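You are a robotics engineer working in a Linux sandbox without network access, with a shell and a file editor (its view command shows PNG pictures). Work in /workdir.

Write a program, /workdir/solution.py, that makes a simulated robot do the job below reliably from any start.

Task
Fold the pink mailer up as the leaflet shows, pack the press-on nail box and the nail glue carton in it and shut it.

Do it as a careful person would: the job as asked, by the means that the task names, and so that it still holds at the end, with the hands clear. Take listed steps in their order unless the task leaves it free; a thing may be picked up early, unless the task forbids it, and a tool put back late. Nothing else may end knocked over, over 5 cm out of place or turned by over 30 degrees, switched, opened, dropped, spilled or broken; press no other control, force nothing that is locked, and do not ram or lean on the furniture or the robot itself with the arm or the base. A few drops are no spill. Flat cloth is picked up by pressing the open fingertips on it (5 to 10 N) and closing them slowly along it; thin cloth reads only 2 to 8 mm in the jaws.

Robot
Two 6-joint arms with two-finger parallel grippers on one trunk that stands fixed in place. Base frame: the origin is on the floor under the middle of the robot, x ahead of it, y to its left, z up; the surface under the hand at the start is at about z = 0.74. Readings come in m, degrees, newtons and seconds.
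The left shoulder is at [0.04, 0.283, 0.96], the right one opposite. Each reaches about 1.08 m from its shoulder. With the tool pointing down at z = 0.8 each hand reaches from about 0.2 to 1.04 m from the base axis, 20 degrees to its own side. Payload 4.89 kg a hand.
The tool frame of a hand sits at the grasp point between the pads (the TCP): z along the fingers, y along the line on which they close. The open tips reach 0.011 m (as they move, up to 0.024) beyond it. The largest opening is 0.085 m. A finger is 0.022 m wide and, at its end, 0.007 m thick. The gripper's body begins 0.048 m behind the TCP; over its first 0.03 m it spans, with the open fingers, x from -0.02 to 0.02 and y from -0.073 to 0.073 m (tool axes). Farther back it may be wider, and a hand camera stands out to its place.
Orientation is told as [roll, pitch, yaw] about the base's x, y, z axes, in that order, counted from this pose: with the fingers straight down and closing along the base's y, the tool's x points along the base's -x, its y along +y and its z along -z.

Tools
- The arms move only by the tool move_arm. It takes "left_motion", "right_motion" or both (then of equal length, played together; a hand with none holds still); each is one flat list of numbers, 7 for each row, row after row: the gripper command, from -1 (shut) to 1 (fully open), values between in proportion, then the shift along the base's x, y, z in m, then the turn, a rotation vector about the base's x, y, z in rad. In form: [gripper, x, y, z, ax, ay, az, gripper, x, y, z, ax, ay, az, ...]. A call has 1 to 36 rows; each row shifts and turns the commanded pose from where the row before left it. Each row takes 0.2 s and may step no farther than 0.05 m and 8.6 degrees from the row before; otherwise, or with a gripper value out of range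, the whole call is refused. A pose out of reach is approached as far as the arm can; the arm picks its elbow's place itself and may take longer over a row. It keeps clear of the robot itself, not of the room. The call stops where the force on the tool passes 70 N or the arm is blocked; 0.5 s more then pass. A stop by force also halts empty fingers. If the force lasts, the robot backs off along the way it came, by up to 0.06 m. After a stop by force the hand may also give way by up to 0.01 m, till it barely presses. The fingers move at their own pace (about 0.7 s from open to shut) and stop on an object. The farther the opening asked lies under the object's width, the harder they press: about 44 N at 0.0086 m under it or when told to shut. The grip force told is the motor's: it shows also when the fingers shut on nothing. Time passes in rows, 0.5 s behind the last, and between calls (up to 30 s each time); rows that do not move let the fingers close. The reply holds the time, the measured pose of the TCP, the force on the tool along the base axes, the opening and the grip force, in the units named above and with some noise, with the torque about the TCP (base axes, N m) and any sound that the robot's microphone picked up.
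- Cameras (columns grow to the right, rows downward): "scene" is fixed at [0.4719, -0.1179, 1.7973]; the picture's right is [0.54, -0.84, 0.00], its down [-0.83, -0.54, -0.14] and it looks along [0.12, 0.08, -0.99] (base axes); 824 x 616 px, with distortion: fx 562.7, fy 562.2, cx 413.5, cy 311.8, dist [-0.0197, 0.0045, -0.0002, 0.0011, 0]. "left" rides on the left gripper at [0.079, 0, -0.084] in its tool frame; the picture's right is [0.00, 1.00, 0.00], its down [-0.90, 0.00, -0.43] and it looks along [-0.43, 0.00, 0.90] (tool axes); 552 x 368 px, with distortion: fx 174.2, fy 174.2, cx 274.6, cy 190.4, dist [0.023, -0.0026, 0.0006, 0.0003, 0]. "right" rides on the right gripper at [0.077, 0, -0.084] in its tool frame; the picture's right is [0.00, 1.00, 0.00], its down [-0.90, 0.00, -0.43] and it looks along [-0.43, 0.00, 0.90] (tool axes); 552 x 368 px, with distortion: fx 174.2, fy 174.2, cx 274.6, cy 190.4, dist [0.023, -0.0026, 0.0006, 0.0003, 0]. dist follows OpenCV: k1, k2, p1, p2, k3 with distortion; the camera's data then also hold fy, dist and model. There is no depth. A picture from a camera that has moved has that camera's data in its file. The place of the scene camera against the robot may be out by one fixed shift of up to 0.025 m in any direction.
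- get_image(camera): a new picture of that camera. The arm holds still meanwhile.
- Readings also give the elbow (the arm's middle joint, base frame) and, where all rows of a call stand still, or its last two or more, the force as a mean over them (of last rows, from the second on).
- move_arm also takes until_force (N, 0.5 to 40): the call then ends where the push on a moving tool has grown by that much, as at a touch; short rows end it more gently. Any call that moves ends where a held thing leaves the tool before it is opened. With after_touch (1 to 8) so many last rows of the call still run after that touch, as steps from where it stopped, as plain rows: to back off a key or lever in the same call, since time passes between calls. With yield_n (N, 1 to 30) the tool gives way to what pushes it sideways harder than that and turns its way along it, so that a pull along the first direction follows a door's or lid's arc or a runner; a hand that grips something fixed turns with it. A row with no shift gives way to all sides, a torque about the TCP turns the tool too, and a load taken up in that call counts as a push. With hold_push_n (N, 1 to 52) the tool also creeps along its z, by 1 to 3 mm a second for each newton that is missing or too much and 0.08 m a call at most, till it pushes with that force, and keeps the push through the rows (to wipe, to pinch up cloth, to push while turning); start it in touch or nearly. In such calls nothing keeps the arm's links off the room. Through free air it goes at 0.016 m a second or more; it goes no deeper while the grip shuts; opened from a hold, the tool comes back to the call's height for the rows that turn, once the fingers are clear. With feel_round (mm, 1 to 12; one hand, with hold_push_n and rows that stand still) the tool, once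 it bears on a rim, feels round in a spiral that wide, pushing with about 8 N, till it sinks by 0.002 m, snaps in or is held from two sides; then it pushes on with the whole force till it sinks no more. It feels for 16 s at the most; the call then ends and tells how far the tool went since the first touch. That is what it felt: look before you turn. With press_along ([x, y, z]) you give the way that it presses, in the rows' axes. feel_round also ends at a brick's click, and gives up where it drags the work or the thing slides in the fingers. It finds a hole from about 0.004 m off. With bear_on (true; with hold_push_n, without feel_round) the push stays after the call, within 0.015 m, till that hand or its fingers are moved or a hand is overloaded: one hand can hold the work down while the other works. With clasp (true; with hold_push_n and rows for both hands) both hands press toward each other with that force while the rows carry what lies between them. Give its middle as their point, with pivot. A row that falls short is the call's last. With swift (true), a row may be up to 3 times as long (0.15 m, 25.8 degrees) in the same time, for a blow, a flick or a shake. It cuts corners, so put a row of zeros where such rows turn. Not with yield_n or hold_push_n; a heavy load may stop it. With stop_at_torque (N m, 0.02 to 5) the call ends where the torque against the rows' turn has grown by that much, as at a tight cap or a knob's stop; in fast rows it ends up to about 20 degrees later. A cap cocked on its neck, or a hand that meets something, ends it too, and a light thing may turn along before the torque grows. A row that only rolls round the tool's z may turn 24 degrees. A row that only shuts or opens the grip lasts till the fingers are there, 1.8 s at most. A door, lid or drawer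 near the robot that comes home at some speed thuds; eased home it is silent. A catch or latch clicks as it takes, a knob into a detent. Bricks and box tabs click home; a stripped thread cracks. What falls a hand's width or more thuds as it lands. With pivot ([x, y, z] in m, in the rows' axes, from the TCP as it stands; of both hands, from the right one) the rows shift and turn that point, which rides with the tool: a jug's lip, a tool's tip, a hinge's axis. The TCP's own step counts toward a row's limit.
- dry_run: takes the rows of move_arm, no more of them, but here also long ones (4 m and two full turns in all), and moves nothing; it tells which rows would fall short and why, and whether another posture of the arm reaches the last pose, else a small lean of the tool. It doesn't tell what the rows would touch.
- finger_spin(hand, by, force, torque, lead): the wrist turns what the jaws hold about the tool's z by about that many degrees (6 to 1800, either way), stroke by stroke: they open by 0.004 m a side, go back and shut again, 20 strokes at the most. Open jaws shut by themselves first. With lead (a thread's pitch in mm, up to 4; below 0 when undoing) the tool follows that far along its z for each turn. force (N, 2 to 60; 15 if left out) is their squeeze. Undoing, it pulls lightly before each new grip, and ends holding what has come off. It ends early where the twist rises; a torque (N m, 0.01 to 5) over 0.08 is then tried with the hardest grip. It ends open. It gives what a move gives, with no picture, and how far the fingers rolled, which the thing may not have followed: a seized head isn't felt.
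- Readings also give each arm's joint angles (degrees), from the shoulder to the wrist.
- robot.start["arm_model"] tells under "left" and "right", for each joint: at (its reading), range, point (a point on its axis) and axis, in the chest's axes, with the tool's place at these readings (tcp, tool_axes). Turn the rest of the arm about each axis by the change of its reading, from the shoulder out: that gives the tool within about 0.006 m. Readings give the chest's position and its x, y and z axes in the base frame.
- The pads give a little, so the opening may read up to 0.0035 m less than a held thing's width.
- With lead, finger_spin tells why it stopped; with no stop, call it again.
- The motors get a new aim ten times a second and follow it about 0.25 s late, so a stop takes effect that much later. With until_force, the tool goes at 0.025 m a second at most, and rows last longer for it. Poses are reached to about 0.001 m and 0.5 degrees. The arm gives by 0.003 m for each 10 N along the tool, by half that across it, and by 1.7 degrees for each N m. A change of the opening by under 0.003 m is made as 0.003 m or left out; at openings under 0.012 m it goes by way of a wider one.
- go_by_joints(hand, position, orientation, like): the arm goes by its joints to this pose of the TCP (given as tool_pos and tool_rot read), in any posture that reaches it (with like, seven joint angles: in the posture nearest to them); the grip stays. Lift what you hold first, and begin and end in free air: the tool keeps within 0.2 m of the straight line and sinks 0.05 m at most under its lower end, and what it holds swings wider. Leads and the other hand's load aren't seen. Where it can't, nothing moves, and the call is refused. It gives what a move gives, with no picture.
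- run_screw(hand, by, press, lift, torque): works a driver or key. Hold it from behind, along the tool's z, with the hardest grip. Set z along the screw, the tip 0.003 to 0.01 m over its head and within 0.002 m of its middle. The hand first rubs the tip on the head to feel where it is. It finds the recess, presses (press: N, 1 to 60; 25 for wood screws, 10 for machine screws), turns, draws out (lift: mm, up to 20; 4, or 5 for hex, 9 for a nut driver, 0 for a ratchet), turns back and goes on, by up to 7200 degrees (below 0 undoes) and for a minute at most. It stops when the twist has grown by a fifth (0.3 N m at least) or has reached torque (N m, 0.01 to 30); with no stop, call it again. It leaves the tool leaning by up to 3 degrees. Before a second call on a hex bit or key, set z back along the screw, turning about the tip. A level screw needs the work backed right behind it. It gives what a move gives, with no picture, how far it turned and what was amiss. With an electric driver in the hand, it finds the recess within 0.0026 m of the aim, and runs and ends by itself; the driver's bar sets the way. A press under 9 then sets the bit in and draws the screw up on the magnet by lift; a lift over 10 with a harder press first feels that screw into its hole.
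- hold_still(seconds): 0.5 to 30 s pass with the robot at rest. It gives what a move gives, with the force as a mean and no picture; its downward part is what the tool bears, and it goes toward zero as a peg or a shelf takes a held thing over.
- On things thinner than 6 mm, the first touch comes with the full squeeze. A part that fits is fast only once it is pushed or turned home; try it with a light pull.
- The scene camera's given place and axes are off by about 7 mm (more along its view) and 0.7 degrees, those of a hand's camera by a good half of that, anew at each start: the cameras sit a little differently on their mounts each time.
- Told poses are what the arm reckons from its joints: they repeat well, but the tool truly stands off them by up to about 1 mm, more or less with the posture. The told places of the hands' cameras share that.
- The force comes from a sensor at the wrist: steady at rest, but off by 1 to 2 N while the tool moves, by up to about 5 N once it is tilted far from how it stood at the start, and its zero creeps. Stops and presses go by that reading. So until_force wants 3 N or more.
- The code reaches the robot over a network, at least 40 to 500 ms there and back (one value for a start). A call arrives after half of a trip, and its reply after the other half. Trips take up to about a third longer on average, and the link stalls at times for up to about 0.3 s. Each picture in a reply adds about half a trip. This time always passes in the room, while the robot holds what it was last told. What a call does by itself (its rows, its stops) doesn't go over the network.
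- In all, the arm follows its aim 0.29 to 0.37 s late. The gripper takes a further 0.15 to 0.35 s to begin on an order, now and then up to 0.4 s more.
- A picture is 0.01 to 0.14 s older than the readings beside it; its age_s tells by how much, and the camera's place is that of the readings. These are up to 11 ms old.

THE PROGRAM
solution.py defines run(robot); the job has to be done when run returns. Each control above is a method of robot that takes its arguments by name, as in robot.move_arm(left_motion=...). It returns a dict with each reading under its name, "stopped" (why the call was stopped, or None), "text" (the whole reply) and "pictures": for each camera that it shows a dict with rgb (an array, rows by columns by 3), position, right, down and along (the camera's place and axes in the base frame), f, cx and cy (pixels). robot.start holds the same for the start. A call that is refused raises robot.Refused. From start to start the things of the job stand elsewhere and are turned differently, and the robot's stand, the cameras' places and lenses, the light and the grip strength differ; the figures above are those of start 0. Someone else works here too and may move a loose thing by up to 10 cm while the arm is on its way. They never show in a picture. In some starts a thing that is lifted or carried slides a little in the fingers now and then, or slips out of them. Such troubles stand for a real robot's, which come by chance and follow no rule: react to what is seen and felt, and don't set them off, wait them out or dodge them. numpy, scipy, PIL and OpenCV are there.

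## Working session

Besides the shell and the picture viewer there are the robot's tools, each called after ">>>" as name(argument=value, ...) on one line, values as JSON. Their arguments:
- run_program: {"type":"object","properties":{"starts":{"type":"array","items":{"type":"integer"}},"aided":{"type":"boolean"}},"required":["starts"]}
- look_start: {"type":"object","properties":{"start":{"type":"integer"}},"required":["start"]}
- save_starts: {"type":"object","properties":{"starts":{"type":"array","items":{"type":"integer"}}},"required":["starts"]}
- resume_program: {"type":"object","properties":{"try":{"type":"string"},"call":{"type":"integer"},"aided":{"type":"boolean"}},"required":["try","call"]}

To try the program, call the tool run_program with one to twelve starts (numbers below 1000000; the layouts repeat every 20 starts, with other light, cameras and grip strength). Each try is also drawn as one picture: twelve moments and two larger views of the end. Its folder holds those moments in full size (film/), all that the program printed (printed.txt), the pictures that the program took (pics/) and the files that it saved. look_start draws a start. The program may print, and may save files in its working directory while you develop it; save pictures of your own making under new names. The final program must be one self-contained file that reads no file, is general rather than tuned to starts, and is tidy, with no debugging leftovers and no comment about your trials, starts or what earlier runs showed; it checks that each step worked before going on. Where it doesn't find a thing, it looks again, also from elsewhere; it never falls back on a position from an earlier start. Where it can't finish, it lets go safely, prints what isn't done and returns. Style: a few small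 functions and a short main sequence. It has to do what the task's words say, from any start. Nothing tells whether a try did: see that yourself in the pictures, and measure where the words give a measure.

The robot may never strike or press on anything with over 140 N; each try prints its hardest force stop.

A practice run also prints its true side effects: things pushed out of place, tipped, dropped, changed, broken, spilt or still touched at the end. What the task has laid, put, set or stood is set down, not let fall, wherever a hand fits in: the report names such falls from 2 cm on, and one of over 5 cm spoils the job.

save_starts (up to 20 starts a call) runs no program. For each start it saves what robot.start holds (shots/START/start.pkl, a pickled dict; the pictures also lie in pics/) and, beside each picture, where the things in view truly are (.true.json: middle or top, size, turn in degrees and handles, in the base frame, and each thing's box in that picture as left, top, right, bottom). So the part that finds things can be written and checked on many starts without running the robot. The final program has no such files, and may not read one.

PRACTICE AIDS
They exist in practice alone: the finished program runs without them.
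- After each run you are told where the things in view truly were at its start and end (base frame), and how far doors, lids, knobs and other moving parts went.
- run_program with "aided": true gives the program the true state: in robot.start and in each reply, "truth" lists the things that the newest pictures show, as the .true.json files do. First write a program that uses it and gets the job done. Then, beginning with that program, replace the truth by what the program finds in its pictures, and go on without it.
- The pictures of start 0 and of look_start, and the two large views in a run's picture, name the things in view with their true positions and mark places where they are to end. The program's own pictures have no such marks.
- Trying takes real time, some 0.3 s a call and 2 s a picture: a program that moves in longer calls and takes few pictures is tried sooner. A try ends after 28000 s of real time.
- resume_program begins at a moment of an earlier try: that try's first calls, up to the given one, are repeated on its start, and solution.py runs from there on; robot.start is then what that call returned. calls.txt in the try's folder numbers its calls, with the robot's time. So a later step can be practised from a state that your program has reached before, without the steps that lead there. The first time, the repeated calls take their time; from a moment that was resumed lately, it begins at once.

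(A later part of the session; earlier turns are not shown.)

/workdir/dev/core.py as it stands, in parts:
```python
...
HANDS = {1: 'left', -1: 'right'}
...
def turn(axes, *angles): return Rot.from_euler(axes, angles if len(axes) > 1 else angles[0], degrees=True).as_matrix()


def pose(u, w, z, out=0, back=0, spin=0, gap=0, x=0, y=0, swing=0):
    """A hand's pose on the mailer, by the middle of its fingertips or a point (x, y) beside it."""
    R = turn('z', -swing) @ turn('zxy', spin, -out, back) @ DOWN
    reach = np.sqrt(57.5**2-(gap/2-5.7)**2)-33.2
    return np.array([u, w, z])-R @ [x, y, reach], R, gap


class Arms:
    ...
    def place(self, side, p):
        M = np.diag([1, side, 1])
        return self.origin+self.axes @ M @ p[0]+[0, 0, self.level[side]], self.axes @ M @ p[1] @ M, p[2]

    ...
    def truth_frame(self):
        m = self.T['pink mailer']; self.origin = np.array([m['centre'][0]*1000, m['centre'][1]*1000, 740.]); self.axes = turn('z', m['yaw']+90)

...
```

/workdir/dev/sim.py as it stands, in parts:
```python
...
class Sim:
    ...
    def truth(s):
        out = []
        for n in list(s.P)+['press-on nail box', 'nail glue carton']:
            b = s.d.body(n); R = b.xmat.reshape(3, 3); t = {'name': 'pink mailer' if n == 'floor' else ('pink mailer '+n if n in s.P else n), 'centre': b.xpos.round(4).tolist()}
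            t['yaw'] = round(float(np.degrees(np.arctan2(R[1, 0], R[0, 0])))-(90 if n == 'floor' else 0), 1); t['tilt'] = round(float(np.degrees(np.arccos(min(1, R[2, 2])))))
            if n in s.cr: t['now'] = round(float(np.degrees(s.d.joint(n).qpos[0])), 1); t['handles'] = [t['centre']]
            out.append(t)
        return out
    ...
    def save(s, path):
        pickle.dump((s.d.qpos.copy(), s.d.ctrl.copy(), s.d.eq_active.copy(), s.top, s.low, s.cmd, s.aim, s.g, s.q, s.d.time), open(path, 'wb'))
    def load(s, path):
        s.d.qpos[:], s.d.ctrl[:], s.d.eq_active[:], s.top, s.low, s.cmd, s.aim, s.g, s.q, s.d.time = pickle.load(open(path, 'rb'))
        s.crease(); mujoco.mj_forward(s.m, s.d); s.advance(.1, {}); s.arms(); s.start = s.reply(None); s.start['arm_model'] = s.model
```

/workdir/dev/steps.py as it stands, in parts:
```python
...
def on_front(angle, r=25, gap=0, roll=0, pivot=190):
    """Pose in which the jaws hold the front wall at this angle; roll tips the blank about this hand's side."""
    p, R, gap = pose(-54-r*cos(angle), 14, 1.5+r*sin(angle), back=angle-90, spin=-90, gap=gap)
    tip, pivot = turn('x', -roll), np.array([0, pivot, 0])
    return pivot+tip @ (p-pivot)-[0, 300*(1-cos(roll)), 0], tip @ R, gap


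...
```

>>> run_program(starts=[9,4,17,11], aided=true)

```text
start 9: the program ran to its end; ended at 224 s after 98 calls; force stops 0; side effects: none; picture: runs/027_start9/film.png
truly, at the start (base frame, m): pink mailer middle [0.503, -0.05, 0.741], turned -90.0 degrees; press-on nail box middle [0.596, 0.234, 0.748], turned 58.0 degrees; pink mailer inside top [0.507, -0.051, 0.743], turned -90.0 degrees; nail glue carton middle [0.575, -0.335, 0.748], turned -110.0 degrees; pink mailer right inner wall middle [0.502, -0.239, 0.741], turned to 0.0 degrees (shut 90.0, open 0.0); pink mailer right back ear middle [0.584, -0.165, 0.741], turned to 0.0 degrees (shut 90.0, open 0.0); pink mailer right wall top middle [0.502, -0.206, 0.741], turned to 0.0 degrees (shut 90.0, open 0.0); pink mailer right lid wing middle [0.668, -0.155, 0.741], turned to 0.0 degrees (shut 90.0, open 0.0); pink mailer left inner wall middle [0.504, 0.138, 0.741], turned to 0.0 degrees (shut 90.0, open 0.0); pink mailer left wall top middle [0.504, 0.105, 0.741], turned to 0.0 degrees (shut 90.0, open 0.0); pink mailer right outer wall middle [0.502, -0.173, 0.741], turned to -0.0 degrees (shut 90.0, open 0.0); pink mailer left outer wall middle [0.503, 0.073, 0.741], turned to -0.0 degrees (shut 90.0, open 0.0); pink mailer left back ear middle [0.585, 0.063, 0.741], turned to 0.0 degrees (shut 90.0, open 0.0); pink mailer left front ear middle [0.421, 0.064, 0.741], turned to -0.0 degrees (shut 90.0, open 0.0); pink mailer right front ear middle [0.42, -0.164, 0.741], turned to -0.0 degrees (shut 90.0, open 0.0); pink mailer left lid wing middle [0.669, 0.052, 0.741], turned to 0.0 degrees (shut 90.0, open 0.0)
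truly, at the end (base frame, m): pink mailer middle [0.504, -0.11, 0.742], turned -89.0 degrees; press-on nail box middle [0.596, 0.234, 0.748], turned 58.0 degrees; pink mailer inside top [0.508, -0.11, 0.743], turned -89.0 degrees; nail glue carton middle [0.579, -0.337, 0.748], turned -108.0 degrees; pink mailer left inner wall middle [0.5, 0.047, 0.802], turned to 3.4 degrees (shut 90.0, open 0.0); pink mailer left wall top middle [0.5, 0.037, 0.772], turned to 40.8 degrees (shut 90.0, open 0.0); pink mailer right front ear middle [0.463, -0.205, 0.776], turned to 80.7 degrees (shut 90.0, open 0.0); pink mailer left outer wall middle [0.501, 0.009, 0.755], turned to 27.3 degrees (shut 90.0, open 0.0); pink mailer left front ear middle [0.458, -0.017, 0.776], turned to 79.6 degrees (shut 90.0, open 0.0); pink mailer right back ear middle [0.555, -0.204, 0.778], turned to 78.4 degrees (shut 90.0, open 0.0); pink mailer front wall middle [0.438, -0.112, 0.769], turned to 67.6 degrees (shut 90.0, open 0.0); pink mailer left back ear middle [0.551, -0.015, 0.778], turned to 79.2 degrees (shut 90.0, open 0.0); pink mailer back wall middle [0.574, -0.109, 0.766], turned to 57.1 degrees (shut 90.0, open 0.0); pink mailer lid middle [0.619, -0.108, 0.835], turned to -0.6 degrees (shut 90.0, open 0.0); pink mailer left lid wing middle [0.616, -0.004, 0.835], turned to 1.3 degrees (shut 90.0, open 0.0); pink mailer right lid wing middle [0.621, -0.211, 0.835], turned to -0.7 degrees (shut 90.0, open 0.0)
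truly, parts that move: pink mailer right inner wall turns from 90 (shut) to 0 (open) degrees: 0 at the start, 0 to 1.1 on the way, 1.1 at the end; pink mailer right back ear turns from 90 (shut) to 0 (open) degrees: 0 at the start, 0 to 89.8 on the way, 78.4 at the end; pink mailer right wall top turns from 90 (shut) to 0 (open) degrees: 0 at the start, 0 to 1.3 on the way, 0.8 at the end; pink mailer right lid wing turns from 90 (shut) to 0 (open) degrees: 0 at the start, -0.7 to 0 on the way, -0.7 at the end; pink mailer left inner wall turns from 90 (shut) to 0 (open) degrees: 0 at the start, 0 to 9.3 on the way, 3.4 at the end; pink mailer left wall top turns from 90 (shut) to 0 (open) degrees: 0 at the start, 0 to 77.3 on the way, 40.8 at the end; pink mailer right outer wall turns from 90 (shut) to 0 (open) degrees: -0 at the start, -0 to 5.9 on the way, -0 at the end; pink mailer left outer wall turns from 90 (shut) to 0 (open) degrees: -0 at the start, -0 to 37.7 on the way, 27.3 at the end
pin 2 14.8 40
lift -0.1 5.0 [-11,-1,3] 7.0 [-14,0,4] -13 -13 -14 -13 -12 -14 [0,0,-1] [-3.7 -0.8  2.5]
F t39.6  [0,-1,1]o0 [0,0,0]o0 5,0 y0| FW47
carry t48.4  [2,0,6]o3 [0,1,0]o0 3,0 y0| FW57
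tip t53.9  [0,-1,2]o3 [0,2,0]o0 1,-4 y0 tilt14| LWT4 LOW2 FW55
pin 2 12.9 29
pin t67.6  [-2,2,30]o86 [0,2,-1]o0 0,1 y1| LWT1 FW47 BW7 L5
Btop t73.6  [-4,3,32]o86 [10,0,5]o0 0,1 y0 tilt1| LOW0 BW125 TF8 L8
B t82.4  [0,-2,2]o85 [0,1,0]o0 0,1 y0| BW61 L1
pin 3 14.4 30
Ftop t96.6  [-6,4,30]o86 [-4,-1,1]o0 0,0 y0|
F2 t102.8  [0,0,0]o85 [0,2,0]o0 1,-1 y1| FW68 TF1
ears t122.6  [0,0,1]o3 [0,3,0]o0 0,0 y1 tilt1| RBE79 RFE81 FW79 BW54
ears t148.4  [2,-1,3]o0 [0,0,0]o3 0,0 y1| LBE80 LFE80
side t160.3  [1,0,2]o0 [0,0,0]o30 -1,0 y1| LOW36 FW68
rock 8:48 0:49 0:10 -8:10 8:6 12:5 0:5 -8:4 8:3 0:13 0:3 -8:3 8:3 12:3 0:3 -8:3
free t223.9  [0,-1,0]o30 [1,0,-1]o19 2,-60 y1| LIW3 LWT41 LOW27 BW57

start 4: the program ran to its end; ended at 204 s after 100 calls; force stops 0; side effects: none; picture: runs/027_start4/film.png
truly, at the start (base frame, m): pink mailer middle [0.514, -0.122, 0.741], turned -41.0 degrees; press-on nail box middle [0.584, 0.261, 0.748], turned -110.0 degrees; pink mailer inside top [0.517, -0.119, 0.743], turned -41.0 degrees; nail glue carton middle [0.556, -0.378, 0.748], turned -64.0 degrees; pink mailer right front ear middle [0.547, -0.259, 0.741], turned to -0.0 degrees (shut 90.0, open 0.0); pink mailer right inner wall middle [0.657, -0.245, 0.741], turned to 0.0 degrees (shut 90.0, open 0.0); pink mailer right wall top middle [0.632, -0.224, 0.741], turned to 0.0 degrees (shut 90.0, open 0.0); pink mailer left lid wing middle [0.545, 0.071, 0.741], turned to 0.0 degrees (shut 90.0, open 0.0); pink mailer right outer wall middle [0.607, -0.203, 0.741], turned to -0.0 degrees (shut 90.0, open 0.0); pink mailer left back ear middle [0.482, 0.014, 0.741], turned to 0.0 degrees (shut 90.0, open 0.0); pink mailer lid middle [0.623, 0.003, 0.741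], turned to -0.0 degrees (shut 90.0, open 0.0); pink mailer tuck flap middle [0.674, 0.062, 0.741], turned to -0.0 degrees (shut 90.0, open 0.0); pink mailer front wall middle [0.46, -0.185, 0.741], turned to 0.0 degrees (shut 90.0, open 0.0); pink mailer back wall middle [0.569, -0.059, 0.741], turned to -0.0 degrees (shut 90.0, open 0.0); pink mailer right back ear middle [0.654, -0.134, 0.741], turned to 0.0 degrees (shut 90.0, open 0.0); pink mailer left outer wall middle [0.421, -0.042, 0.741], turned to -0.0 degrees (shut 90.0, open 0.0)
truly, at the end (base frame, m): pink mailer middle [0.511, -0.078, 0.741], turned -76.0 degrees; press-on nail box middle [0.584, 0.261, 0.748], turned -110.0 degrees; pink mailer inside top [0.515, -0.077, 0.743], turned -76.0 degrees; nail glue carton middle [0.556, -0.378, 0.748], turned -64.0 degrees; pink mailer right inner wall middle [0.535, -0.177, 0.803], turned to 66.7 degrees (shut 90.0, open 0.0); pink mailer right wall top middle [0.541, -0.204, 0.791], turned to 45.1 degrees (shut 90.0, open 0.0); pink mailer left back ear middle [0.534, 0.029, 0.777], turned to 70.1 degrees (shut 90.0, open 0.0); pink mailer left front ear middle [0.445, 0.007, 0.776], turned to 71.0 degrees (shut 90.0, open 0.0); pink mailer right front ear middle [0.491, -0.181, 0.776], turned to 75.1 degrees (shut 90.0, open 0.0); pink mailer right back ear middle [0.579, -0.16, 0.777], turned to 74.7 degrees (shut 90.0, open 0.0); pink mailer right outer wall middle [0.537, -0.187, 0.765], turned to 50.9 degrees (shut 90.0, open 0.0); pink mailer left lid wing middle [0.592, 0.048, 0.839], turned to -1.4 degrees (shut 90.0, open 0.0); pink mailer left outer wall middle [0.482, 0.042, 0.742], turned to 0.7 degrees (shut 90.0, open 0.0); pink mailer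 right lid wing middle [0.64, -0.153, 0.84], turned to 1.3 degrees (shut 90.0, open 0.0); pink mailer left wall top middle [0.474, 0.074, 0.742], turned to 1.0 degrees (shut 90.0, open 0.0); pink mailer left inner wall middle [0.467, 0.105, 0.744], turned to 0.8 degrees (shut 90.0, open 0.0)
truly, parts that move: pink mailer right front ear turns from 90 (shut) to 0 (open) degrees: -0 at the start, -0 to 90.1 on the way, 75.1 at the end; pink mailer right inner wall turns from 90 (shut) to 0 (open) degrees: 0 at the start, 0 to 118.3 on the way, 66.7 at the end; pink mailer right wall top turns from 90 (shut) to 0 (open) degrees: 0 at the start, 0 to 93.1 on the way, 45.1 at the end; pink mailer left lid wing turns from 90 (shut) to 0 (open) degrees: 0 at the start, -3.5 to 0.2 on the way, -1.4 at the end; pink mailer right outer wall turns from 90 (shut) to 0 (open) degrees: -0 at the start, -0 to 90.4 on the way, 50.9 at the end; pink mailer left back ear turns from 90 (shut) to 0 (open) degrees: 0 at the start, 0 to 83.3 on the way, 70.1 at the end; pink mailer lid turns from 90 (shut) to 0 (open) degrees: -0 at the start, -5.2 to 8.2 on the way, -3.8 at the end; pink mailer tuck flap turns from 90 (shut) to 0 (open) degrees: -0 at the start, -0 to 4.8 on the way, 1.3 at the end
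pin 3 17.2 40
lift -0.0 5.0 [-13,-1,4] 7.0 [-15,2,4] -13 -13 -12 -12 -13 -15 [-16,-1,14] [-3.9 -0.2  2.6]
F t35.8  [0,0,0]o0 [0,0,0]o0 2,-1 y49| FW50
carry t45.9  [0,0,0]o0 [0,0,1]o3 4,-4 y5| FW58
tip t50.8  [0,-3,-2]o0 [-1,-1,0]o3 2,-1 y10 tilt15| RWT4 ROW3 FW53
pin 3 16.3 32
pin t64.1  [0,-3,-1]o0 [4,2,32]o86 -1,-9 y8| RWT1 L5 FW50 BW7
Btop t69.5  [5,-2,3]o0 [2,3,30]o86 -1,-9 y8| ROW0 L8 TF5 BW125
B t76.2  [0,-1,0]o0 [1,-1,-1]o85 -1,-9 y8| L1 BW59
pin 3 16.2 30
Ftop t88.6  [-3,-1,-3]o0 [-7,-3,30]o86 0,0 y8|
F2 t94.0  [-1,-1,0]o0 [0,0,0]o85 1,-0 y7| TF1 FW67
ears t111.7  [0,-2,-2]o0 [0,0,0]o3 1,4 y11 tilt1| LBE82 FW78 BW51 LFE79
ears t134.7  [0,1,-1]o3 [-1,1,0]o0 1,-0 y11 tilt1| RFE75 RBE73
side t145.2  [0,0,-2]o30 [-1,1,0]o0 1,1 y11| ROW33 FW67
rock 8:13 0:14 0:10 -8:12 8:13 12:15 0:10 -8:12 8:13 0:12 0:10 -8:12 8:13 12:15 0:10 -8:12
free t203.5  [0,0,0]o19 [0,0,0]o30 1,-11 y14| RIW67 RWT45 ROW51 LBE70 LFE71

start 17: the program ran to its end; ended at 396 s after 178 calls; force stops 0; side effects: none; picture: runs/027_start17/film.png
truly, at the start (base frame, m): pink mailer middle [0.61, 0.026, 0.741], turned -111.0 degrees; press-on nail box middle [0.643, 0.384, 0.748], turned -108.0 degrees; pink mailer inside top [0.614, 0.025, 0.743], turned -111.0 degrees; nail glue carton middle [0.668, -0.264, 0.748], turned 91.0 degrees; pink mailer right inner wall middle [0.543, -0.149, 0.741], turned to 0.0 degrees (shut 90.0, open 0.0); pink mailer right wall top middle [0.554, -0.119, 0.741], turned to 0.0 degrees (shut 90.0, open 0.0); pink mailer right outer wall middle [0.566, -0.088, 0.741], turned to -0.0 degrees (shut 90.0, open 0.0); pink mailer right front ear middle [0.493, -0.05, 0.741], turned to -0.0 degrees (shut 90.0, open 0.0); pink mailer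 right back ear middle [0.646, -0.109, 0.741], turned to 0.0 degrees (shut 90.0, open 0.0); pink mailer right lid wing middle [0.728, -0.13, 0.741], turned to 0.0 degrees (shut 90.0, open 0.0); pink mailer left inner wall middle [0.677, 0.202, 0.741], turned to 0.0 degrees (shut 90.0, open 0.0); pink mailer left wall top middle [0.666, 0.172, 0.741], turned to 0.0 degrees (shut 90.0, open 0.0); pink mailer left front ear middle [0.574, 0.162, 0.741], turned to -0.0 degrees (shut 90.0, open 0.0); pink mailer front wall middle [0.532, 0.056, 0.741], turned to 0.0 degrees (shut 90.0, open 0.0); pink mailer left outer wall middle [0.654, 0.141, 0.741], turned to -0.0 degrees (shut 90.0, open 0.0); pink mailer back wall middle [0.688, -0.003, 0.741], turned to -0.0 degrees (shut 90.0, open 0.0)
truly, at the end (base frame, m): pink mailer right wall top middle [0.509, -0.036, 0.801], turned to 80.4 degrees (shut 90.0, open 0.0); pink mailer left wall top middle [0.507, 0.145, 0.801], turned to 87.7 degrees (shut 90.0, open 0.0); pink mailer right outer wall middle [0.51, -0.039, 0.771], turned to 89.6 degrees (shut 90.0, open 0.0); pink mailer right lid wing middle [0.51, -0.026, 0.777], turned to 92.4 degrees (shut 90.0, open 0.0); pink mailer right inner wall middle [0.509, -0.032, 0.773], turned to 98.8 degrees (shut 90.0, open 0.0); pink mailer left outer wall middle [0.507, 0.148, 0.771], turned to 89.5 degrees (shut 90.0, open 0.0); pink mailer left inner wall middle [0.507, 0.141, 0.772], turned to 91.6 degrees (shut 90.0, open 0.0); pink mailer left lid wing middle [0.508, 0.136, 0.777], turned to 92.3 degrees (shut 90.0, open 0.0); pink mailer lid middle [0.508, 0.055, 0.798], turned to 91.3 degrees (shut 90.0, open 0.0); pink mailer front wall middle [0.454, 0.054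, 0.771], turned to 89.2 degrees (shut 90.0, open 0.0); pink mailer tuck flap middle [0.457, 0.054, 0.77], turned to 88.3 degrees (shut 90.0, open 0.0); pink mailer back wall middle [0.561, 0.055, 0.771], turned to 91.2 degrees (shut 90.0, open 0.0)
truly, parts that move: pink mailer right inner wall turns from 90 (shut) to 0 (open) degrees: 0 at the start, 0 to 110.6 on the way, 98.8 at the end; pink mailer right wall top turns from 90 (shut) to 0 (open) degrees: 0 at the start, 0 to 99.1 on the way, 80.4 at the end; pink mailer right outer wall turns from 90 (shut) to 0 (open) degrees: -0 at the start, -0 to 90.4 on the way, 89.6 at the end; pink mailer right front ear turns from 90 (shut) to 0 (open) degrees: -0 at the start, -0 to 90 on the way, 89.5 at the end; pink mailer right back ear turns from 90 (shut) to 0 (open) degrees: 0 at the start, 0 to 90 on the way, 89.5 at the end; pink mailer right lid wing turns from 90 (shut) to 0 (open) degrees: 0 at the start, -0.5 to 172 on the way, 92.4 at the end; pink mailer left inner wall turns from 90 (shut) to 0 (open) degrees: 0 at the start, 0 to 107.7 on the way, 91.6 at the end; pink mailer left wall top turns from 90 (shut) to 0 (open) degrees: 0 at the start, 0 to 98.6 on the way, 87.7 at the end
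pin 2 16.8 36
lift 0.0 5.0 [-11,1,5] 7.0 [-15,1,6] -14 -13 -12 -12 -11 -12 [-15,0,13] [-4.6 -0.1  2.6]
F t37.4  [0,0,0]o0 [0,1,1]o0 3,0 y-21| FW50
carry t47.8  [1,0,3]o3 [0,0,1]o0 1,-1 y0| FW58
tip t52.6  [-1,-1,0]o3 [-1,2,3]o0 1,-4 y0 tilt14| LWT4 FW55 LOW2
pin 2 12.5 30
pin t65.3  [-3,2,29]o86 [0,1,2]o0 -1,1 y1| LWT1 FW49 BW7 L5
Btop t70.9  [-4,3,29]o86 [6,2,7]o0 -2,1 y1 tilt2| LOW0 BW122 TF10 L9
B t78.3  [-1,0,0]o85 [0,1,2]o0 -2,1 y1| BW59 L1
pin 2 12.2 29
Ftop t90.0  [-7,2,28]o86 [-4,-2,0]o0 0,0 y1|
F2 t95.6  [0,0,0]o85 [-1,1,1]o0 2,-0 y1| FW66
ears t114.1  [0,0,0]o3 [0,2,2]o0 -0,-1 y1 tilt1| RFE82 RBE78 FW79 BW52
ears t137.7  [-2,-2,-1]o0 [-1,-1,0]o3 -1,-1 y1 tilt1| LFE81 LBE80
side t149.2  [-2,-2,-1]o0 [0,0,-1]o30 -0,-1 y1| FW67 LOW36
STOP stopped in row 11 (left hand): the held thing left the tool; the comma
STOP stopped in row 3 (left hand): the held thing left the tool; the comman
rock 8:17 0:17 0:16 -8:17 8:13 12:16 0:10
free t203.3  CLICK [-1,0,-1]o30 [-1,0,0]o19 2,-3 y2| LIW98 LWT81 LFE90 LOW90 LBE90 L-2
side t220.8  [-1,1,2]o3 [-1,1,1]o0 -0,-1 y2| RBE81 FW89 BW87
rock 8:16 0:16 0:15 -8:14 8:12 12:14 0:9 -8:13
free t256.9  CLICK [-1,0,-1]o3 [-1,0,1]o30 0,1 y2| RIW99 RWT80 ROW90 RFE90 RBE90
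tray t267.2  [-1,0,0]o81 [0,0,0]o81 0,0 y2| L-11
grip 0.0395 10.4
low t281.0  [0,0,0]o81 [-1,-1,0]o40 0,0 y2|
glue t285.4  [0,0,0]o81 [0,0,0]o47 0,0 y2| TF-0
grip 0.0532 10.0
low t300.1  [0,1,2]o53 [-1,0,0]o47 0,0 y2|
nail t304.7  [-1,0,0]o62 [-1,0,0]o47 3,-0 y1|
[[2.0, -47.0, 11.0, 1.0], [-3.0, 20.0, 20.0, 92.0]]
wing t316.8  [-10,3,2]o0 [5,-4,1]o3 2,-1 y1 tilt2| LLW172
wing t324.0  [-2,-1,-1]o0 [-1,1,1]o30 1,-0 y1| LLW92
wing t337.2  [6,6,0]o3 [-10,-6,4]o0 5,3 y1| RLW172 BW89
wing t343.5  [0,0,0]o30 [-1,1,2]o0 1,1 y1| RLW92
pin 1 7.5 26
tuck t360.0  [-8,-2,24]o86 [-1,0,2]o3 0,0 y1| LIW94 LWT86
tuck t364.1  [-6,-3,23]o86 [-2,-2,6]o3 1,-0 y1| BW87 TF108 L-35
bend t368.0  [-6,-3,23]o86 [-1,1,5]o3 1,-0 y1| BW91 TF50 L22
tuck t373.7  [-6,-3,23]o86 [-1,1,1]o50 1,-0 y1| TF57 L3
enter t381.1  [-6,-3,22]o86 [-5,-1,2]o35 0,0 y1| LIW92 LWT88 TF108 L60
in t382.8  [-5,-3,22]o86 [-3,-1,2]o36 0,0 y1| TF104 L68
down t385.4  [-5,-4,23]o86 [0,0,4]o49 0,0 y1| TF93 L86
home t388.7  [-5,-3,22]o86 [2,-1,11]o86 0,0 y1| TF88 L91
end t395.5  [-2,-2,0]o85 [-1,0,1]o85 0,0 y1|

start 11: the program ran to its end; ended at 208 s after 108 calls; force stops 1, the hardest at 77 N; side effects: none; picture: runs/027_start11/film.png
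truly, at the start (base frame, m): pink mailer middle [0.421, 0.066, 0.741], turned -136.0 degrees; press-on nail box middle [0.488, 0.385, 0.748], turned 128.0 degrees; pink mailer inside top [0.424, 0.064, 0.743], turned -136.0 degrees; nail glue carton middle [0.473, -0.238, 0.748], turned -92.0 degrees; pink mailer tuck flap middle [0.59, -0.109, 0.741], turned to -0.0 degrees (shut 90.0, open 0.0); pink mailer left inner wall middle [0.556, 0.197, 0.741], turned to 0.0 degrees (shut 90.0, open 0.0); pink mailer left front ear middle [0.446, 0.204, 0.741], turned to -0.0 degrees (shut 90.0, open 0.0); pink mailer left wall top middle [0.533, 0.175, 0.741], turned to 0.0 degrees (shut 90.0, open 0.0); pink mailer left outer wall middle [0.51, 0.152, 0.741], turned to -0.0 degrees (shut 90.0, open 0.0); pink mailer lid middle [0.536, -0.053, 0.741], turned to -0.0 degrees (shut 90.0, open 0.0); pink mailer right lid wing middle [0.462, -0.125, 0.741], turned to 0.0 degrees (shut 90.0, open 0.0); pink mailer left lid wing middle [0.611, 0.019, 0.741], turned to 0.0 degrees (shut 90.0, open 0.0); pink mailer front wall middle [0.363, 0.126, 0.741], turned to 0.0 degrees (shut 90.0, open 0.0); pink mailer left back ear middle [0.56, 0.086, 0.741], turned to 0.0 degrees (shut 90.0, open 0.0); leaflet middle [0.813, 0.123, 0.873], turned -97.0 degrees; pink mailer back wall middle [0.479, 0.006, 0.741], turned to -0.0 degrees (shut 90.0, open 0.0)
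truly, at the end (base frame, m): pink mailer middle [0.457, -0.079, 0.742], turned -110.0 degrees; pink mailer inside top [0.461, -0.08, 0.743], turned -110.0 degrees; nail glue carton middle [0.501, -0.281, 0.748], turned -129.0 degrees; pink mailer right back ear middle [0.496, -0.213, 0.742], turned to 0.1 degrees (shut 90.0, open 0.0); pink mailer left outer wall middle [0.498, 0.037, 0.742], turned to 0.0 degrees (shut 90.0, open 0.0); pink mailer right outer wall middle [0.416, -0.195, 0.742], turned to 0.0 degrees (shut 90.0, open 0.0); pink mailer right wall top middle [0.405, -0.226, 0.742], turned to -0.0 degrees (shut 90.0, open 0.0); pink mailer left front ear middle [0.423, 0.054, 0.758], turned to -1.5 degrees (shut 90.0, open 0.0); pink mailer left wall top middle [0.509, 0.068, 0.742], turned to 0.0 degrees (shut 90.0, open 0.0); pink mailer right lid wing middle [0.579, -0.232, 0.742], turned to 0.0 degrees (shut 90.0, open 0.0); pink mailer right inner wall middle [0.394, -0.256, 0.742], turned to 0.0 degrees (shut 90.0, open 0.0); pink mailer left back ear middle [0.572, 0.001, 0.742], turned to 0.1 degrees (shut 90.0, open 0.0); pink mailer left inner wall middle [0.52, 0.098, 0.742], turned to 0.0 degrees (shut 90.0, open 0.0); pink mailer back wall middle [0.536, -0.107, 0.742], turned to -0.0 degrees (shut 90.0, open 0.0); pink mailer front wall middle [0.384, -0.053, 0.759], turned to 37.5 degrees (shut 90.0, open 0.0); pink mailer right front ear middle [0.347, -0.161, 0.759], turned to 0.1 degrees (shut 90.0, open 0.0)
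truly, parts that move: pink mailer tuck flap turns from 90 (shut) to 0 (open) degrees: -0 at the start, -0 to -0 on the way, -0 at the end; pink mailer left inner wall turns from 90 (shut) to 0 (open) degrees: 0 at the start, 0 to 0 on the way, 0 at the end; pink mailer left front ear turns from 90 (shut) to 0 (open) degrees: -0 at the start, -1.5 to -0 on the way, -1.5 at the end; pink mailer left wall top turns from 90 (shut) to 0 (open) degrees: 0 at the start, 0 to 0 on the way, 0 at the end; pink mailer left outer wall turns from 90 (shut) to 0 (open) degrees: -0 at the start, -0 to -0 on the way, 0 at the end; pink mailer lid turns from 90 (shut) to 0 (open) degrees: -0 at the start, -0 to 0.1 on the way, 0 at the end; pink mailer right lid wing turns from 90 (shut) to 0 (open) degrees: 0 at the start, 0 to 0 on the way, 0 at the end; pink mailer left lid wing turns from 90 (shut) to 0 (open) degrees: 0 at the start, 0 to 0 on the way, 0 at the end
pin 2 15.1 38
lift 0.7 5.0 [-10,-2,1] 7.5 [-17,0,3] -14 -15 -14 -14 -15 -14 [-18,0,15] [-4.2  0.3  0.1]
F t37.2  [0,-1,-1]o0 [0,0,0]o0 2,1 y-46| FW49
carry t43.7  [0,-1,0]o0 [0,0,0]o0 10,-8 y-46|
tip t48.5  [0,-1,-1]o0 [-1,-1,6]o0 0,0 y-46|
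pin 3 34.2 26
pin t63.6  [9,4,26]o86 [-1,1,2]o0 -1,-1 y-46| FW47
Btop t68.4  [8,4,25]o86 [0,1,1]o0 -1,-1 y-46|
B t75.3  [1,-2,0]o85 [0,0,0]o0 -1,-4 y-46|
carry t87.5  [-1,-1,1]o30 [0,1,0]o0 -38,-3 y-46| FW44
pin 3 37.6 15
Ftop t100.6  [0,4,16]o86 [0,-2,0]o0 0,0 y-46|
F2 t104.5  [0,0,0]o85 [0,-2,0]o0 1,-1 y-46|
STOP stopped in row 6 (right hand): the force on the tool passed its limit 
ears t112.9  [-1,0,-1]o0 [0,0,0]o0 115,-53 y-23|
ears t138.6  [0,-1,0]o0 [0,-1,0]o0 3,-19 y-19| FW38
side t157.8  [-1,-1,-1]o0 [0,-1,-1]o30 -2,0 y-20|
rock 8:0 0:13 0:0 -8:0 8:0 12:0 0:0 -8:0 8:0 0:13 0:0 -8:0 8:0 12:0 0:0 -8:0
free t207.4  [0,0,0]o30 [0,0,-1]o19 0,0 y-20|
```

```bash
cd /workdir
ls runs/027_start11 runs/027_start11/film; sed -n 14,32p runs/027_start11/calls.txt | cut -c1-260
```

```text
runs/027_start11:
calls.txt
film
film.png
log01_F_left.pkl
log02_carry_left.pkl
log03_tip_right.pkl
log04_pin_right.pkl
log05_Btop_right.pkl
log06_B_scene.pkl
log07_B_left.pkl
log08_B_right.pkl
log09_carry_right.pkl
log10_F2_scene.pkl
log11_F2_left.pkl
log12_F2_right.pkl
log13_ears_right.pkl
log14_ears_left.pkl
log15_side_left.pkl
log16_free_left.pkl
pics
printed.txt
solution.py

runs/027_start11/film:
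00_0s.png
01_16s.png
02_30s.png
03_50s.png
04_68s.png
05_82s.png
06_94s.png
07_105s.png
08_133s.png
09_158s.png
10_179s.png
11_208s.png
14 23.0 s move_arm
15 24.3 s move_arm
16 26.4 s move_arm
17 30.5 s move_arm
18 32.2 s move_arm
19 33.5 s move_arm
20 37.2 s move_arm
21 37.4 s get_image
22 40.1 s move_arm
23 41.6 s move_arm
24 43.7 s move_arm
25 43.8 s get_image
26 47.2 s move_arm
27 48.5 s move_arm
28 48.6 s get_image
29 49.8 s move_arm
30 52.3 s move_arm
31 55.4 s move_arm
32 56.9 s move_arm
```

View /workdir/runs/027_start17/film.png

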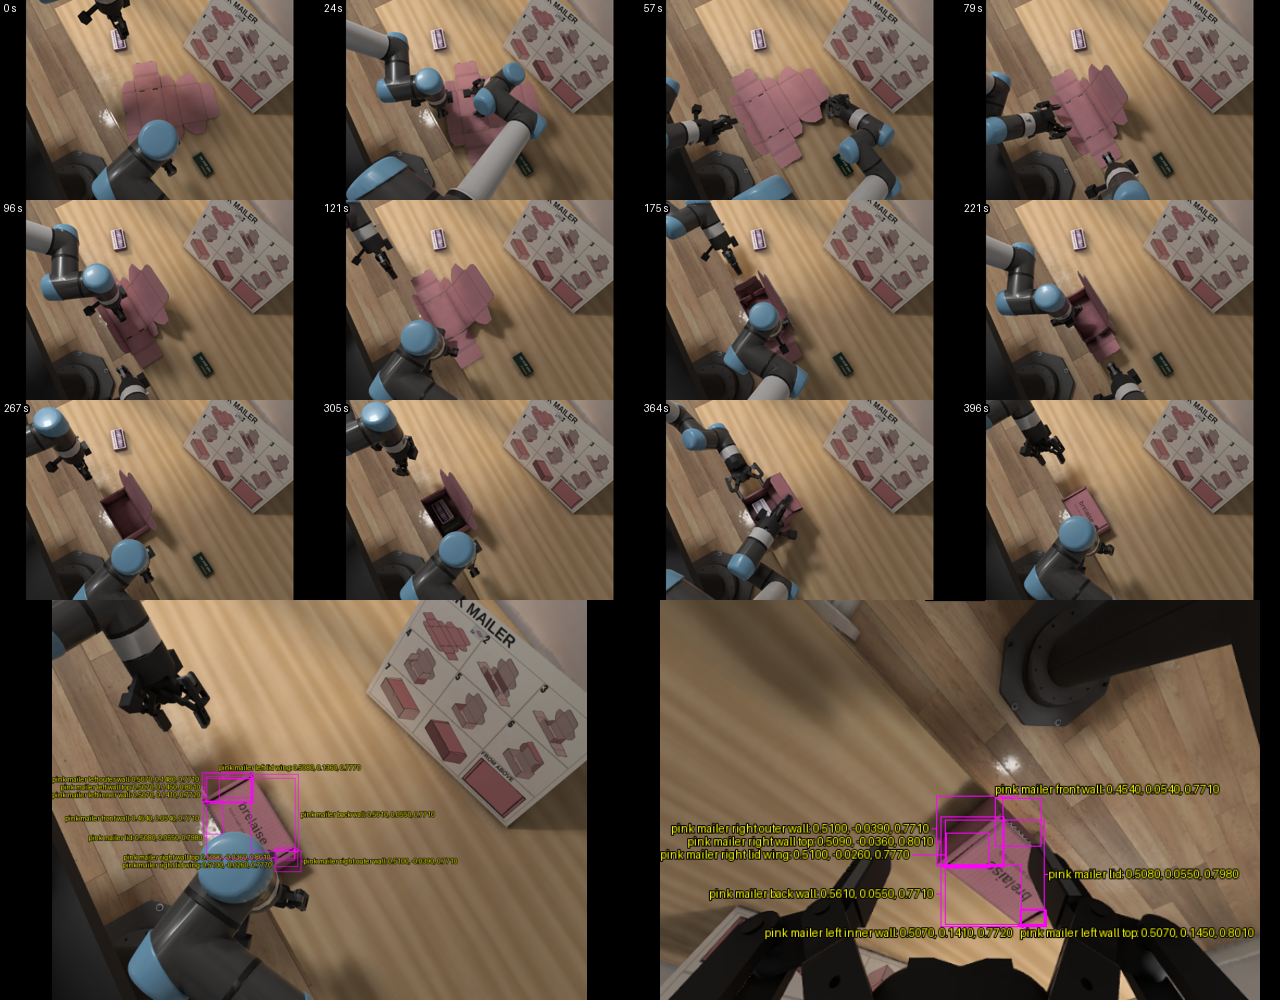

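```bash
cd /workdir; python3 - <<'E'
import pickle,glob
for f in sorted(glob.glob('runs/027_start11/log0[1-3]*.pkl')):
    L=pickle.load(open(f,'rb')); r=L['reading']; print(f, r['left_tool_pos'], r['left_tool_rot'], r['left_joint angles'], r['right_joint angles']); print(r['text'][:400])
from PIL import Image
fs=['runs/027_start11/film/02_30s.png','runs/027_start11/film/03_50s.png']+sorted(glob.glob('runs/027_start9/film/*.png'))[7:11]
print(fs)
W=Image.new('RGB',(1500,750))
for i,f in enumerate(fs): W.paste(Image.open(f).resize((500,375)),(i%3*500,i//3*375))
W.save('view/a.png')
E
grep -n "" runs/027_start9/calls.txt | sed -n 66,82p
```

```text
runs/027_start11/log01_F_left.pkl [0.3488, 0.1754, 0.7936] [-0.1, -8.6, -46.2] [16.5, 8.4, 0.0, 148.5, 164.3, 85.6, -29.5] [38.9, -6.3, 0.0, 128.1, 121.8, 90.0, 85.0]
time: 37.2
left_tool_pos: [0.3488, 0.1754, 0.7936]
left_tool_rot: [-0.1, -8.6, -46.2]
left_wrist_force: [0.5, -0.9, -0.7]
left_torque: [0.14, 0.03, 0.02]
left_opening: 0.0
left_grasp_force: 19.0
left_joint angles: [16.5, 8.4, 0.0, 148.5, 164.3, 85.6, -29.5]
left_elbow: [0.118, 0.3959, 1.38]
right_tool_pos: [0.2766, -0.0731, 0.9341]
right_tool_rot: [0.0, 0.0, -46.1]
right_wrist_force: [0.2, -0.1, 0
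runs/027_start11/log02_carry_left.pkl [0.3028, 0.1206, 0.8442] [28.5, -4.5, -76.3] [44.2, 7.5, 0.0, 148.8, 175.9, 111.6, -34.7] [38.9, -6.3, 0.0, 128.1, 121.8, 90.0, 84.9]
time: 43.7
left_tool_pos: [0.3028, 0.1206, 0.8442]
left_tool_rot: [28.5, -4.5, -76.3]
left_wrist_force: [0.1, -1.0, 0.2]
left_torque: [0.21, 0.04, 0.09]
left_opening: 0.0
left_grasp_force: 18.7
left_joint angles: [44.2, 7.5, 0.0, 148.8, 175.9, 111.6, -34.7]
left_elbow: [0.0949, 0.3758, 1.381]
right_tool_pos: [0.2765, -0.0732, 0.934]
right_tool_rot: [0.0, 0.0, -46.1]
right_wrist_force: [0.3, 0.0, 0
runs/027_start11/log03_tip_right.pkl [0.3525, 0.1696, 0.885] [24.9, -17.9, -121.6] [1.3, -13.5, 0.0, 154.4, 155.4, 63.1, -112.9] [-10.2, 54.1, 0.0, 136.3, 223.6, 34.6, 128.5]
time: 48.5
left_tool_pos: [0.3525, 0.1696, 0.885]
left_tool_rot: [24.9, -17.9, -121.6]
left_wrist_force: [0.1, -0.9, -0.6]
left_torque: [0.11, -0.01, 0.05]
left_opening: 0.0
left_grasp_force: 18.2
left_joint angles: [1.3, -13.5, 0.0, 154.4, 155.4, 63.1, -112.9]
left_elbow: [-0.0389, 0.4151, 1.3731]
right_tool_pos: [0.5444, -0.1681, 0.7637]
right_tool_rot: [0.0, 61.7, -120.8]
right_wrist_force: [-1
['runs/027_start11/film/02_30s.png', 'runs/027_start11/film/03_50s.png', 'runs/027_start9/film/07_117s.png', 'runs/027_start9/film/08_148s.png', 'runs/027_start9/film/09_177s.png', 'runs/027_start9/film/10_196s.png']
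66:66 148.4 s move_arm
67:67 148.6 s get_image
68:68 150.3 s move_arm
69:69 151.8 s move_arm
70:70 153.2 s move_arm
71:71 157.3 s move_arm
72:72 160.3 s move_arm
73:73 160.7 s get_image
74:74 166.7 s move_arm
75:75 173.0 s move_arm
76:76 176.6 s move_arm
77:77 181.0 s move_arm
78:78 184.4 s move_arm
79:79 185.9 s move_arm
80:80 187.5 s move_arm
81:81 189.0 s move_arm
82:82 195.8 s move_arm
```

View /workdir/view/a.png

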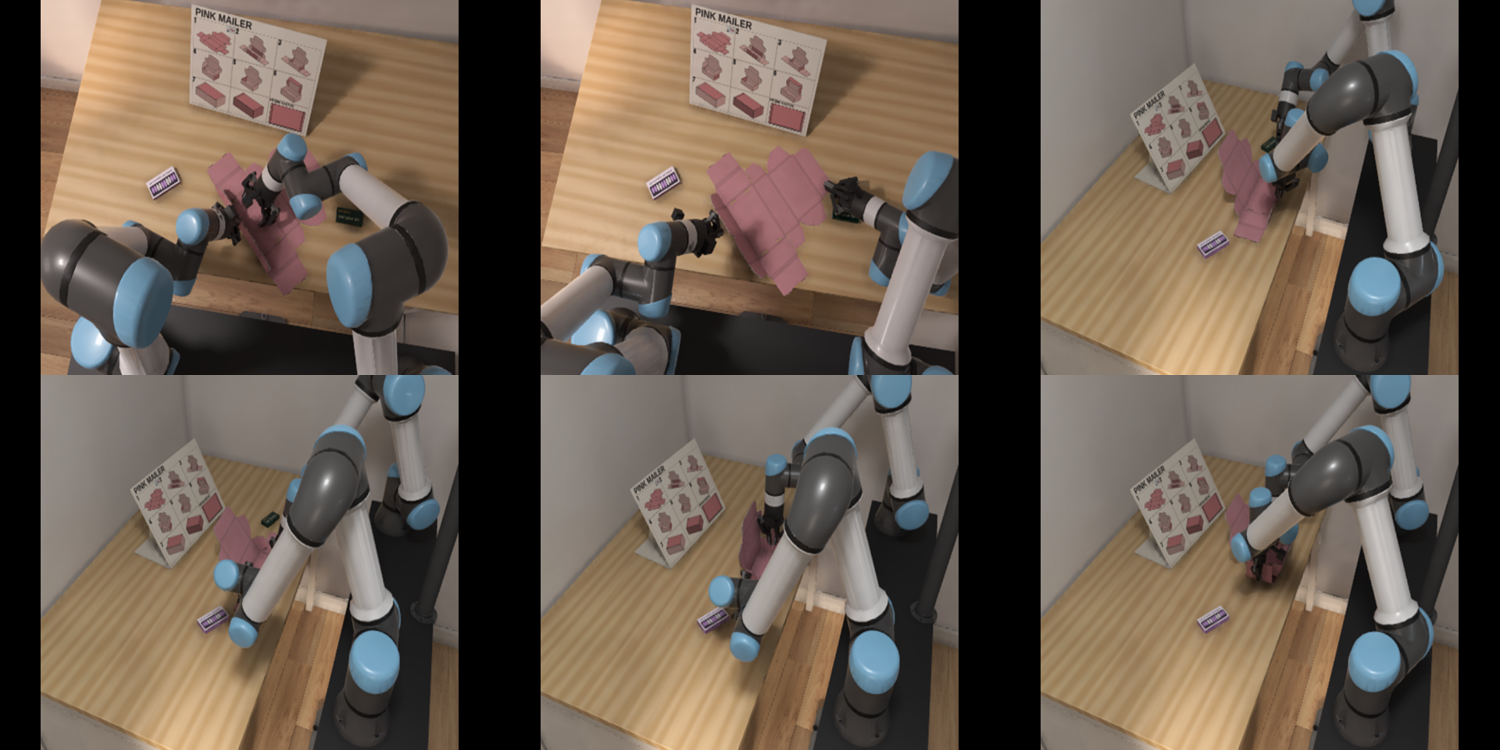

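```bash
cd /workdir; python3 - <<'E'
import pickle,glob
L=pickle.load(open('runs/027_start11/log02_carry_left.pkl','rb')); print(L['reading']['text'][-700:]); print(list(L['reading'].keys()))
L=pickle.load(open('runs/027_start9/log15_side_left.pkl','rb')) if 0 else None
for f in sorted(glob.glob('runs/027_start9/log*.pkl'))[-3:]:
    L=pickle.load(open(f,'rb')); r=L['reading']; print(f, r['left_tool_pos'], r['left_tool_rot'], r['right_tool_pos'], r['right_tool_rot'])
E
sed -n 1,8p runs/027_start11/calls.txt; sed -n 82,90p runs/027_start9/calls.txt
```

```text
]
left_tool_rot: [28.5, -4.5, -76.3]
left_wrist_force: [0.1, -1.0, 0.2]
left_torque: [0.21, 0.04, 0.09]
left_opening: 0.0
left_grasp_force: 18.7
left_joint angles: [44.2, 7.5, 0.0, 148.8, 175.9, 111.6, -34.7]
left_elbow: [0.0949, 0.3758, 1.381]
right_tool_pos: [0.2765, -0.0732, 0.934]
right_tool_rot: [0.0, 0.0, -46.1]
right_wrist_force: [0.3, 0.0, 0.0]
right_torque: [-0.01, 0.06, 0.01]
right_opening: 0.0
right_grasp_force: 19.3
right_joint angles: [38.9, -6.3, 0.0, 128.1, 121.8, 90.0, 84.9]
right_elbow: [0.0191, -0.444, 1.3821]
left joints allow a turn about the tool's z of: [140.0, -210.0]
chest position: [-0.0, 0.0001, 0.9599]
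chest axes: [[1.0, 0.0, 0.0], [0.0, 1.0, 0.0], [0.0, 0.0, 1.0]]
['stopped', 'text', 'time', 'left_tool_pos', 'left_tool_rot', 'left_wrist_force', 'left_torque', 'left_opening', 'left_grasp_force', 'left_joint angles', 'left_elbow', 'right_tool_pos', 'right_tool_rot', 'right_wrist_force', 'right_torque', 'right_opening', 'right_grasp_force', 'right_joint angles', 'right_elbow', "left joints allow a turn about the tool's z of", 'chest position', 'chest axes', 'truth']
runs/027_start9/log13_ears_left.pkl [0.4994, 0.1271, 0.8267] [-45.2, -0.1, 0.9] [0.4393, -0.0645, 0.7894] [-10.0, 0.0, 90.9]
runs/027_start9/log14_side_left.pkl [0.4831, 0.1881, 0.8792] [-35.2, -0.1, 1.2] [0.4069, -0.0657, 0.8521] [-20.1, -0.1, 91.1]
runs/027_start9/log15_free_left.pkl [0.4991, 0.0428, 0.8582] [0.0, 0.1, 1.1] [0.502, -0.1436, 0.8521] [-0.2, 0.1, 91.2]
1 3.5 s move_arm
2 5.2 s move_arm
3 7.1 s move_arm
4 8.5 s move_arm
5 10.4 s move_arm
6 12.5 s move_arm
7 13.4 s move_arm
8 15.1 s move_arm
82 195.8 s move_arm
83 197.4 s move_arm
84 199.2 s move_arm
85 201.3 s move_arm
86 203.1 s move_arm
87 204.6 s move_arm
88 206.4 s move_arm
89 208.0 s move_arm
90 210.3 s move_arm
```

```bash
cd /workdir/dev; cat > e7.py <<'E'


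def dry(a, side, poses):
    way = [a.aim[side]]+[a.place(side, p) for p in poses]
    rows = [float(x) for (p0, R0, _), (p, R, gap) in zip(way, way[1:]) for x in (gap/42.5-1, *(p-p0)/1000, *Rot.from_matrix(R @ R0.T).as_rotvec())]
    return a.robot.dry_run(**{HANDS[side]+'_motion': rows})


def run(robot):
    import time
    a = Arms(robot); a.truth_frame(); f = open('dry.txt', 'w')
    for s in (1, -1):
        t = time.time(); r = dry(a, s, [pose(-70, 50, 150), on_front(58, 110, 46), on_front(58, 25, 46)]); print(s, time.time()-t, r)
    for x in (380, 410, 440):
        for y in (-140, -50, 0, 50, 90):
            for yaw in (-50, -25, 0, 25, 50):
                a.origin, a.axes = np.array([x, y, 740.]), turn('z', yaw)
                r = dry(a, 1, [pose(-70, 50, 150), on_front(58, 110, 46), on_front(58, 25, 46)])
                print(x, y, yaw, r['text'].replace('\n', ' | '), file=f)
E
cat core.py steps.py e7.py > ../solution.py
```

```text
(no output)
```

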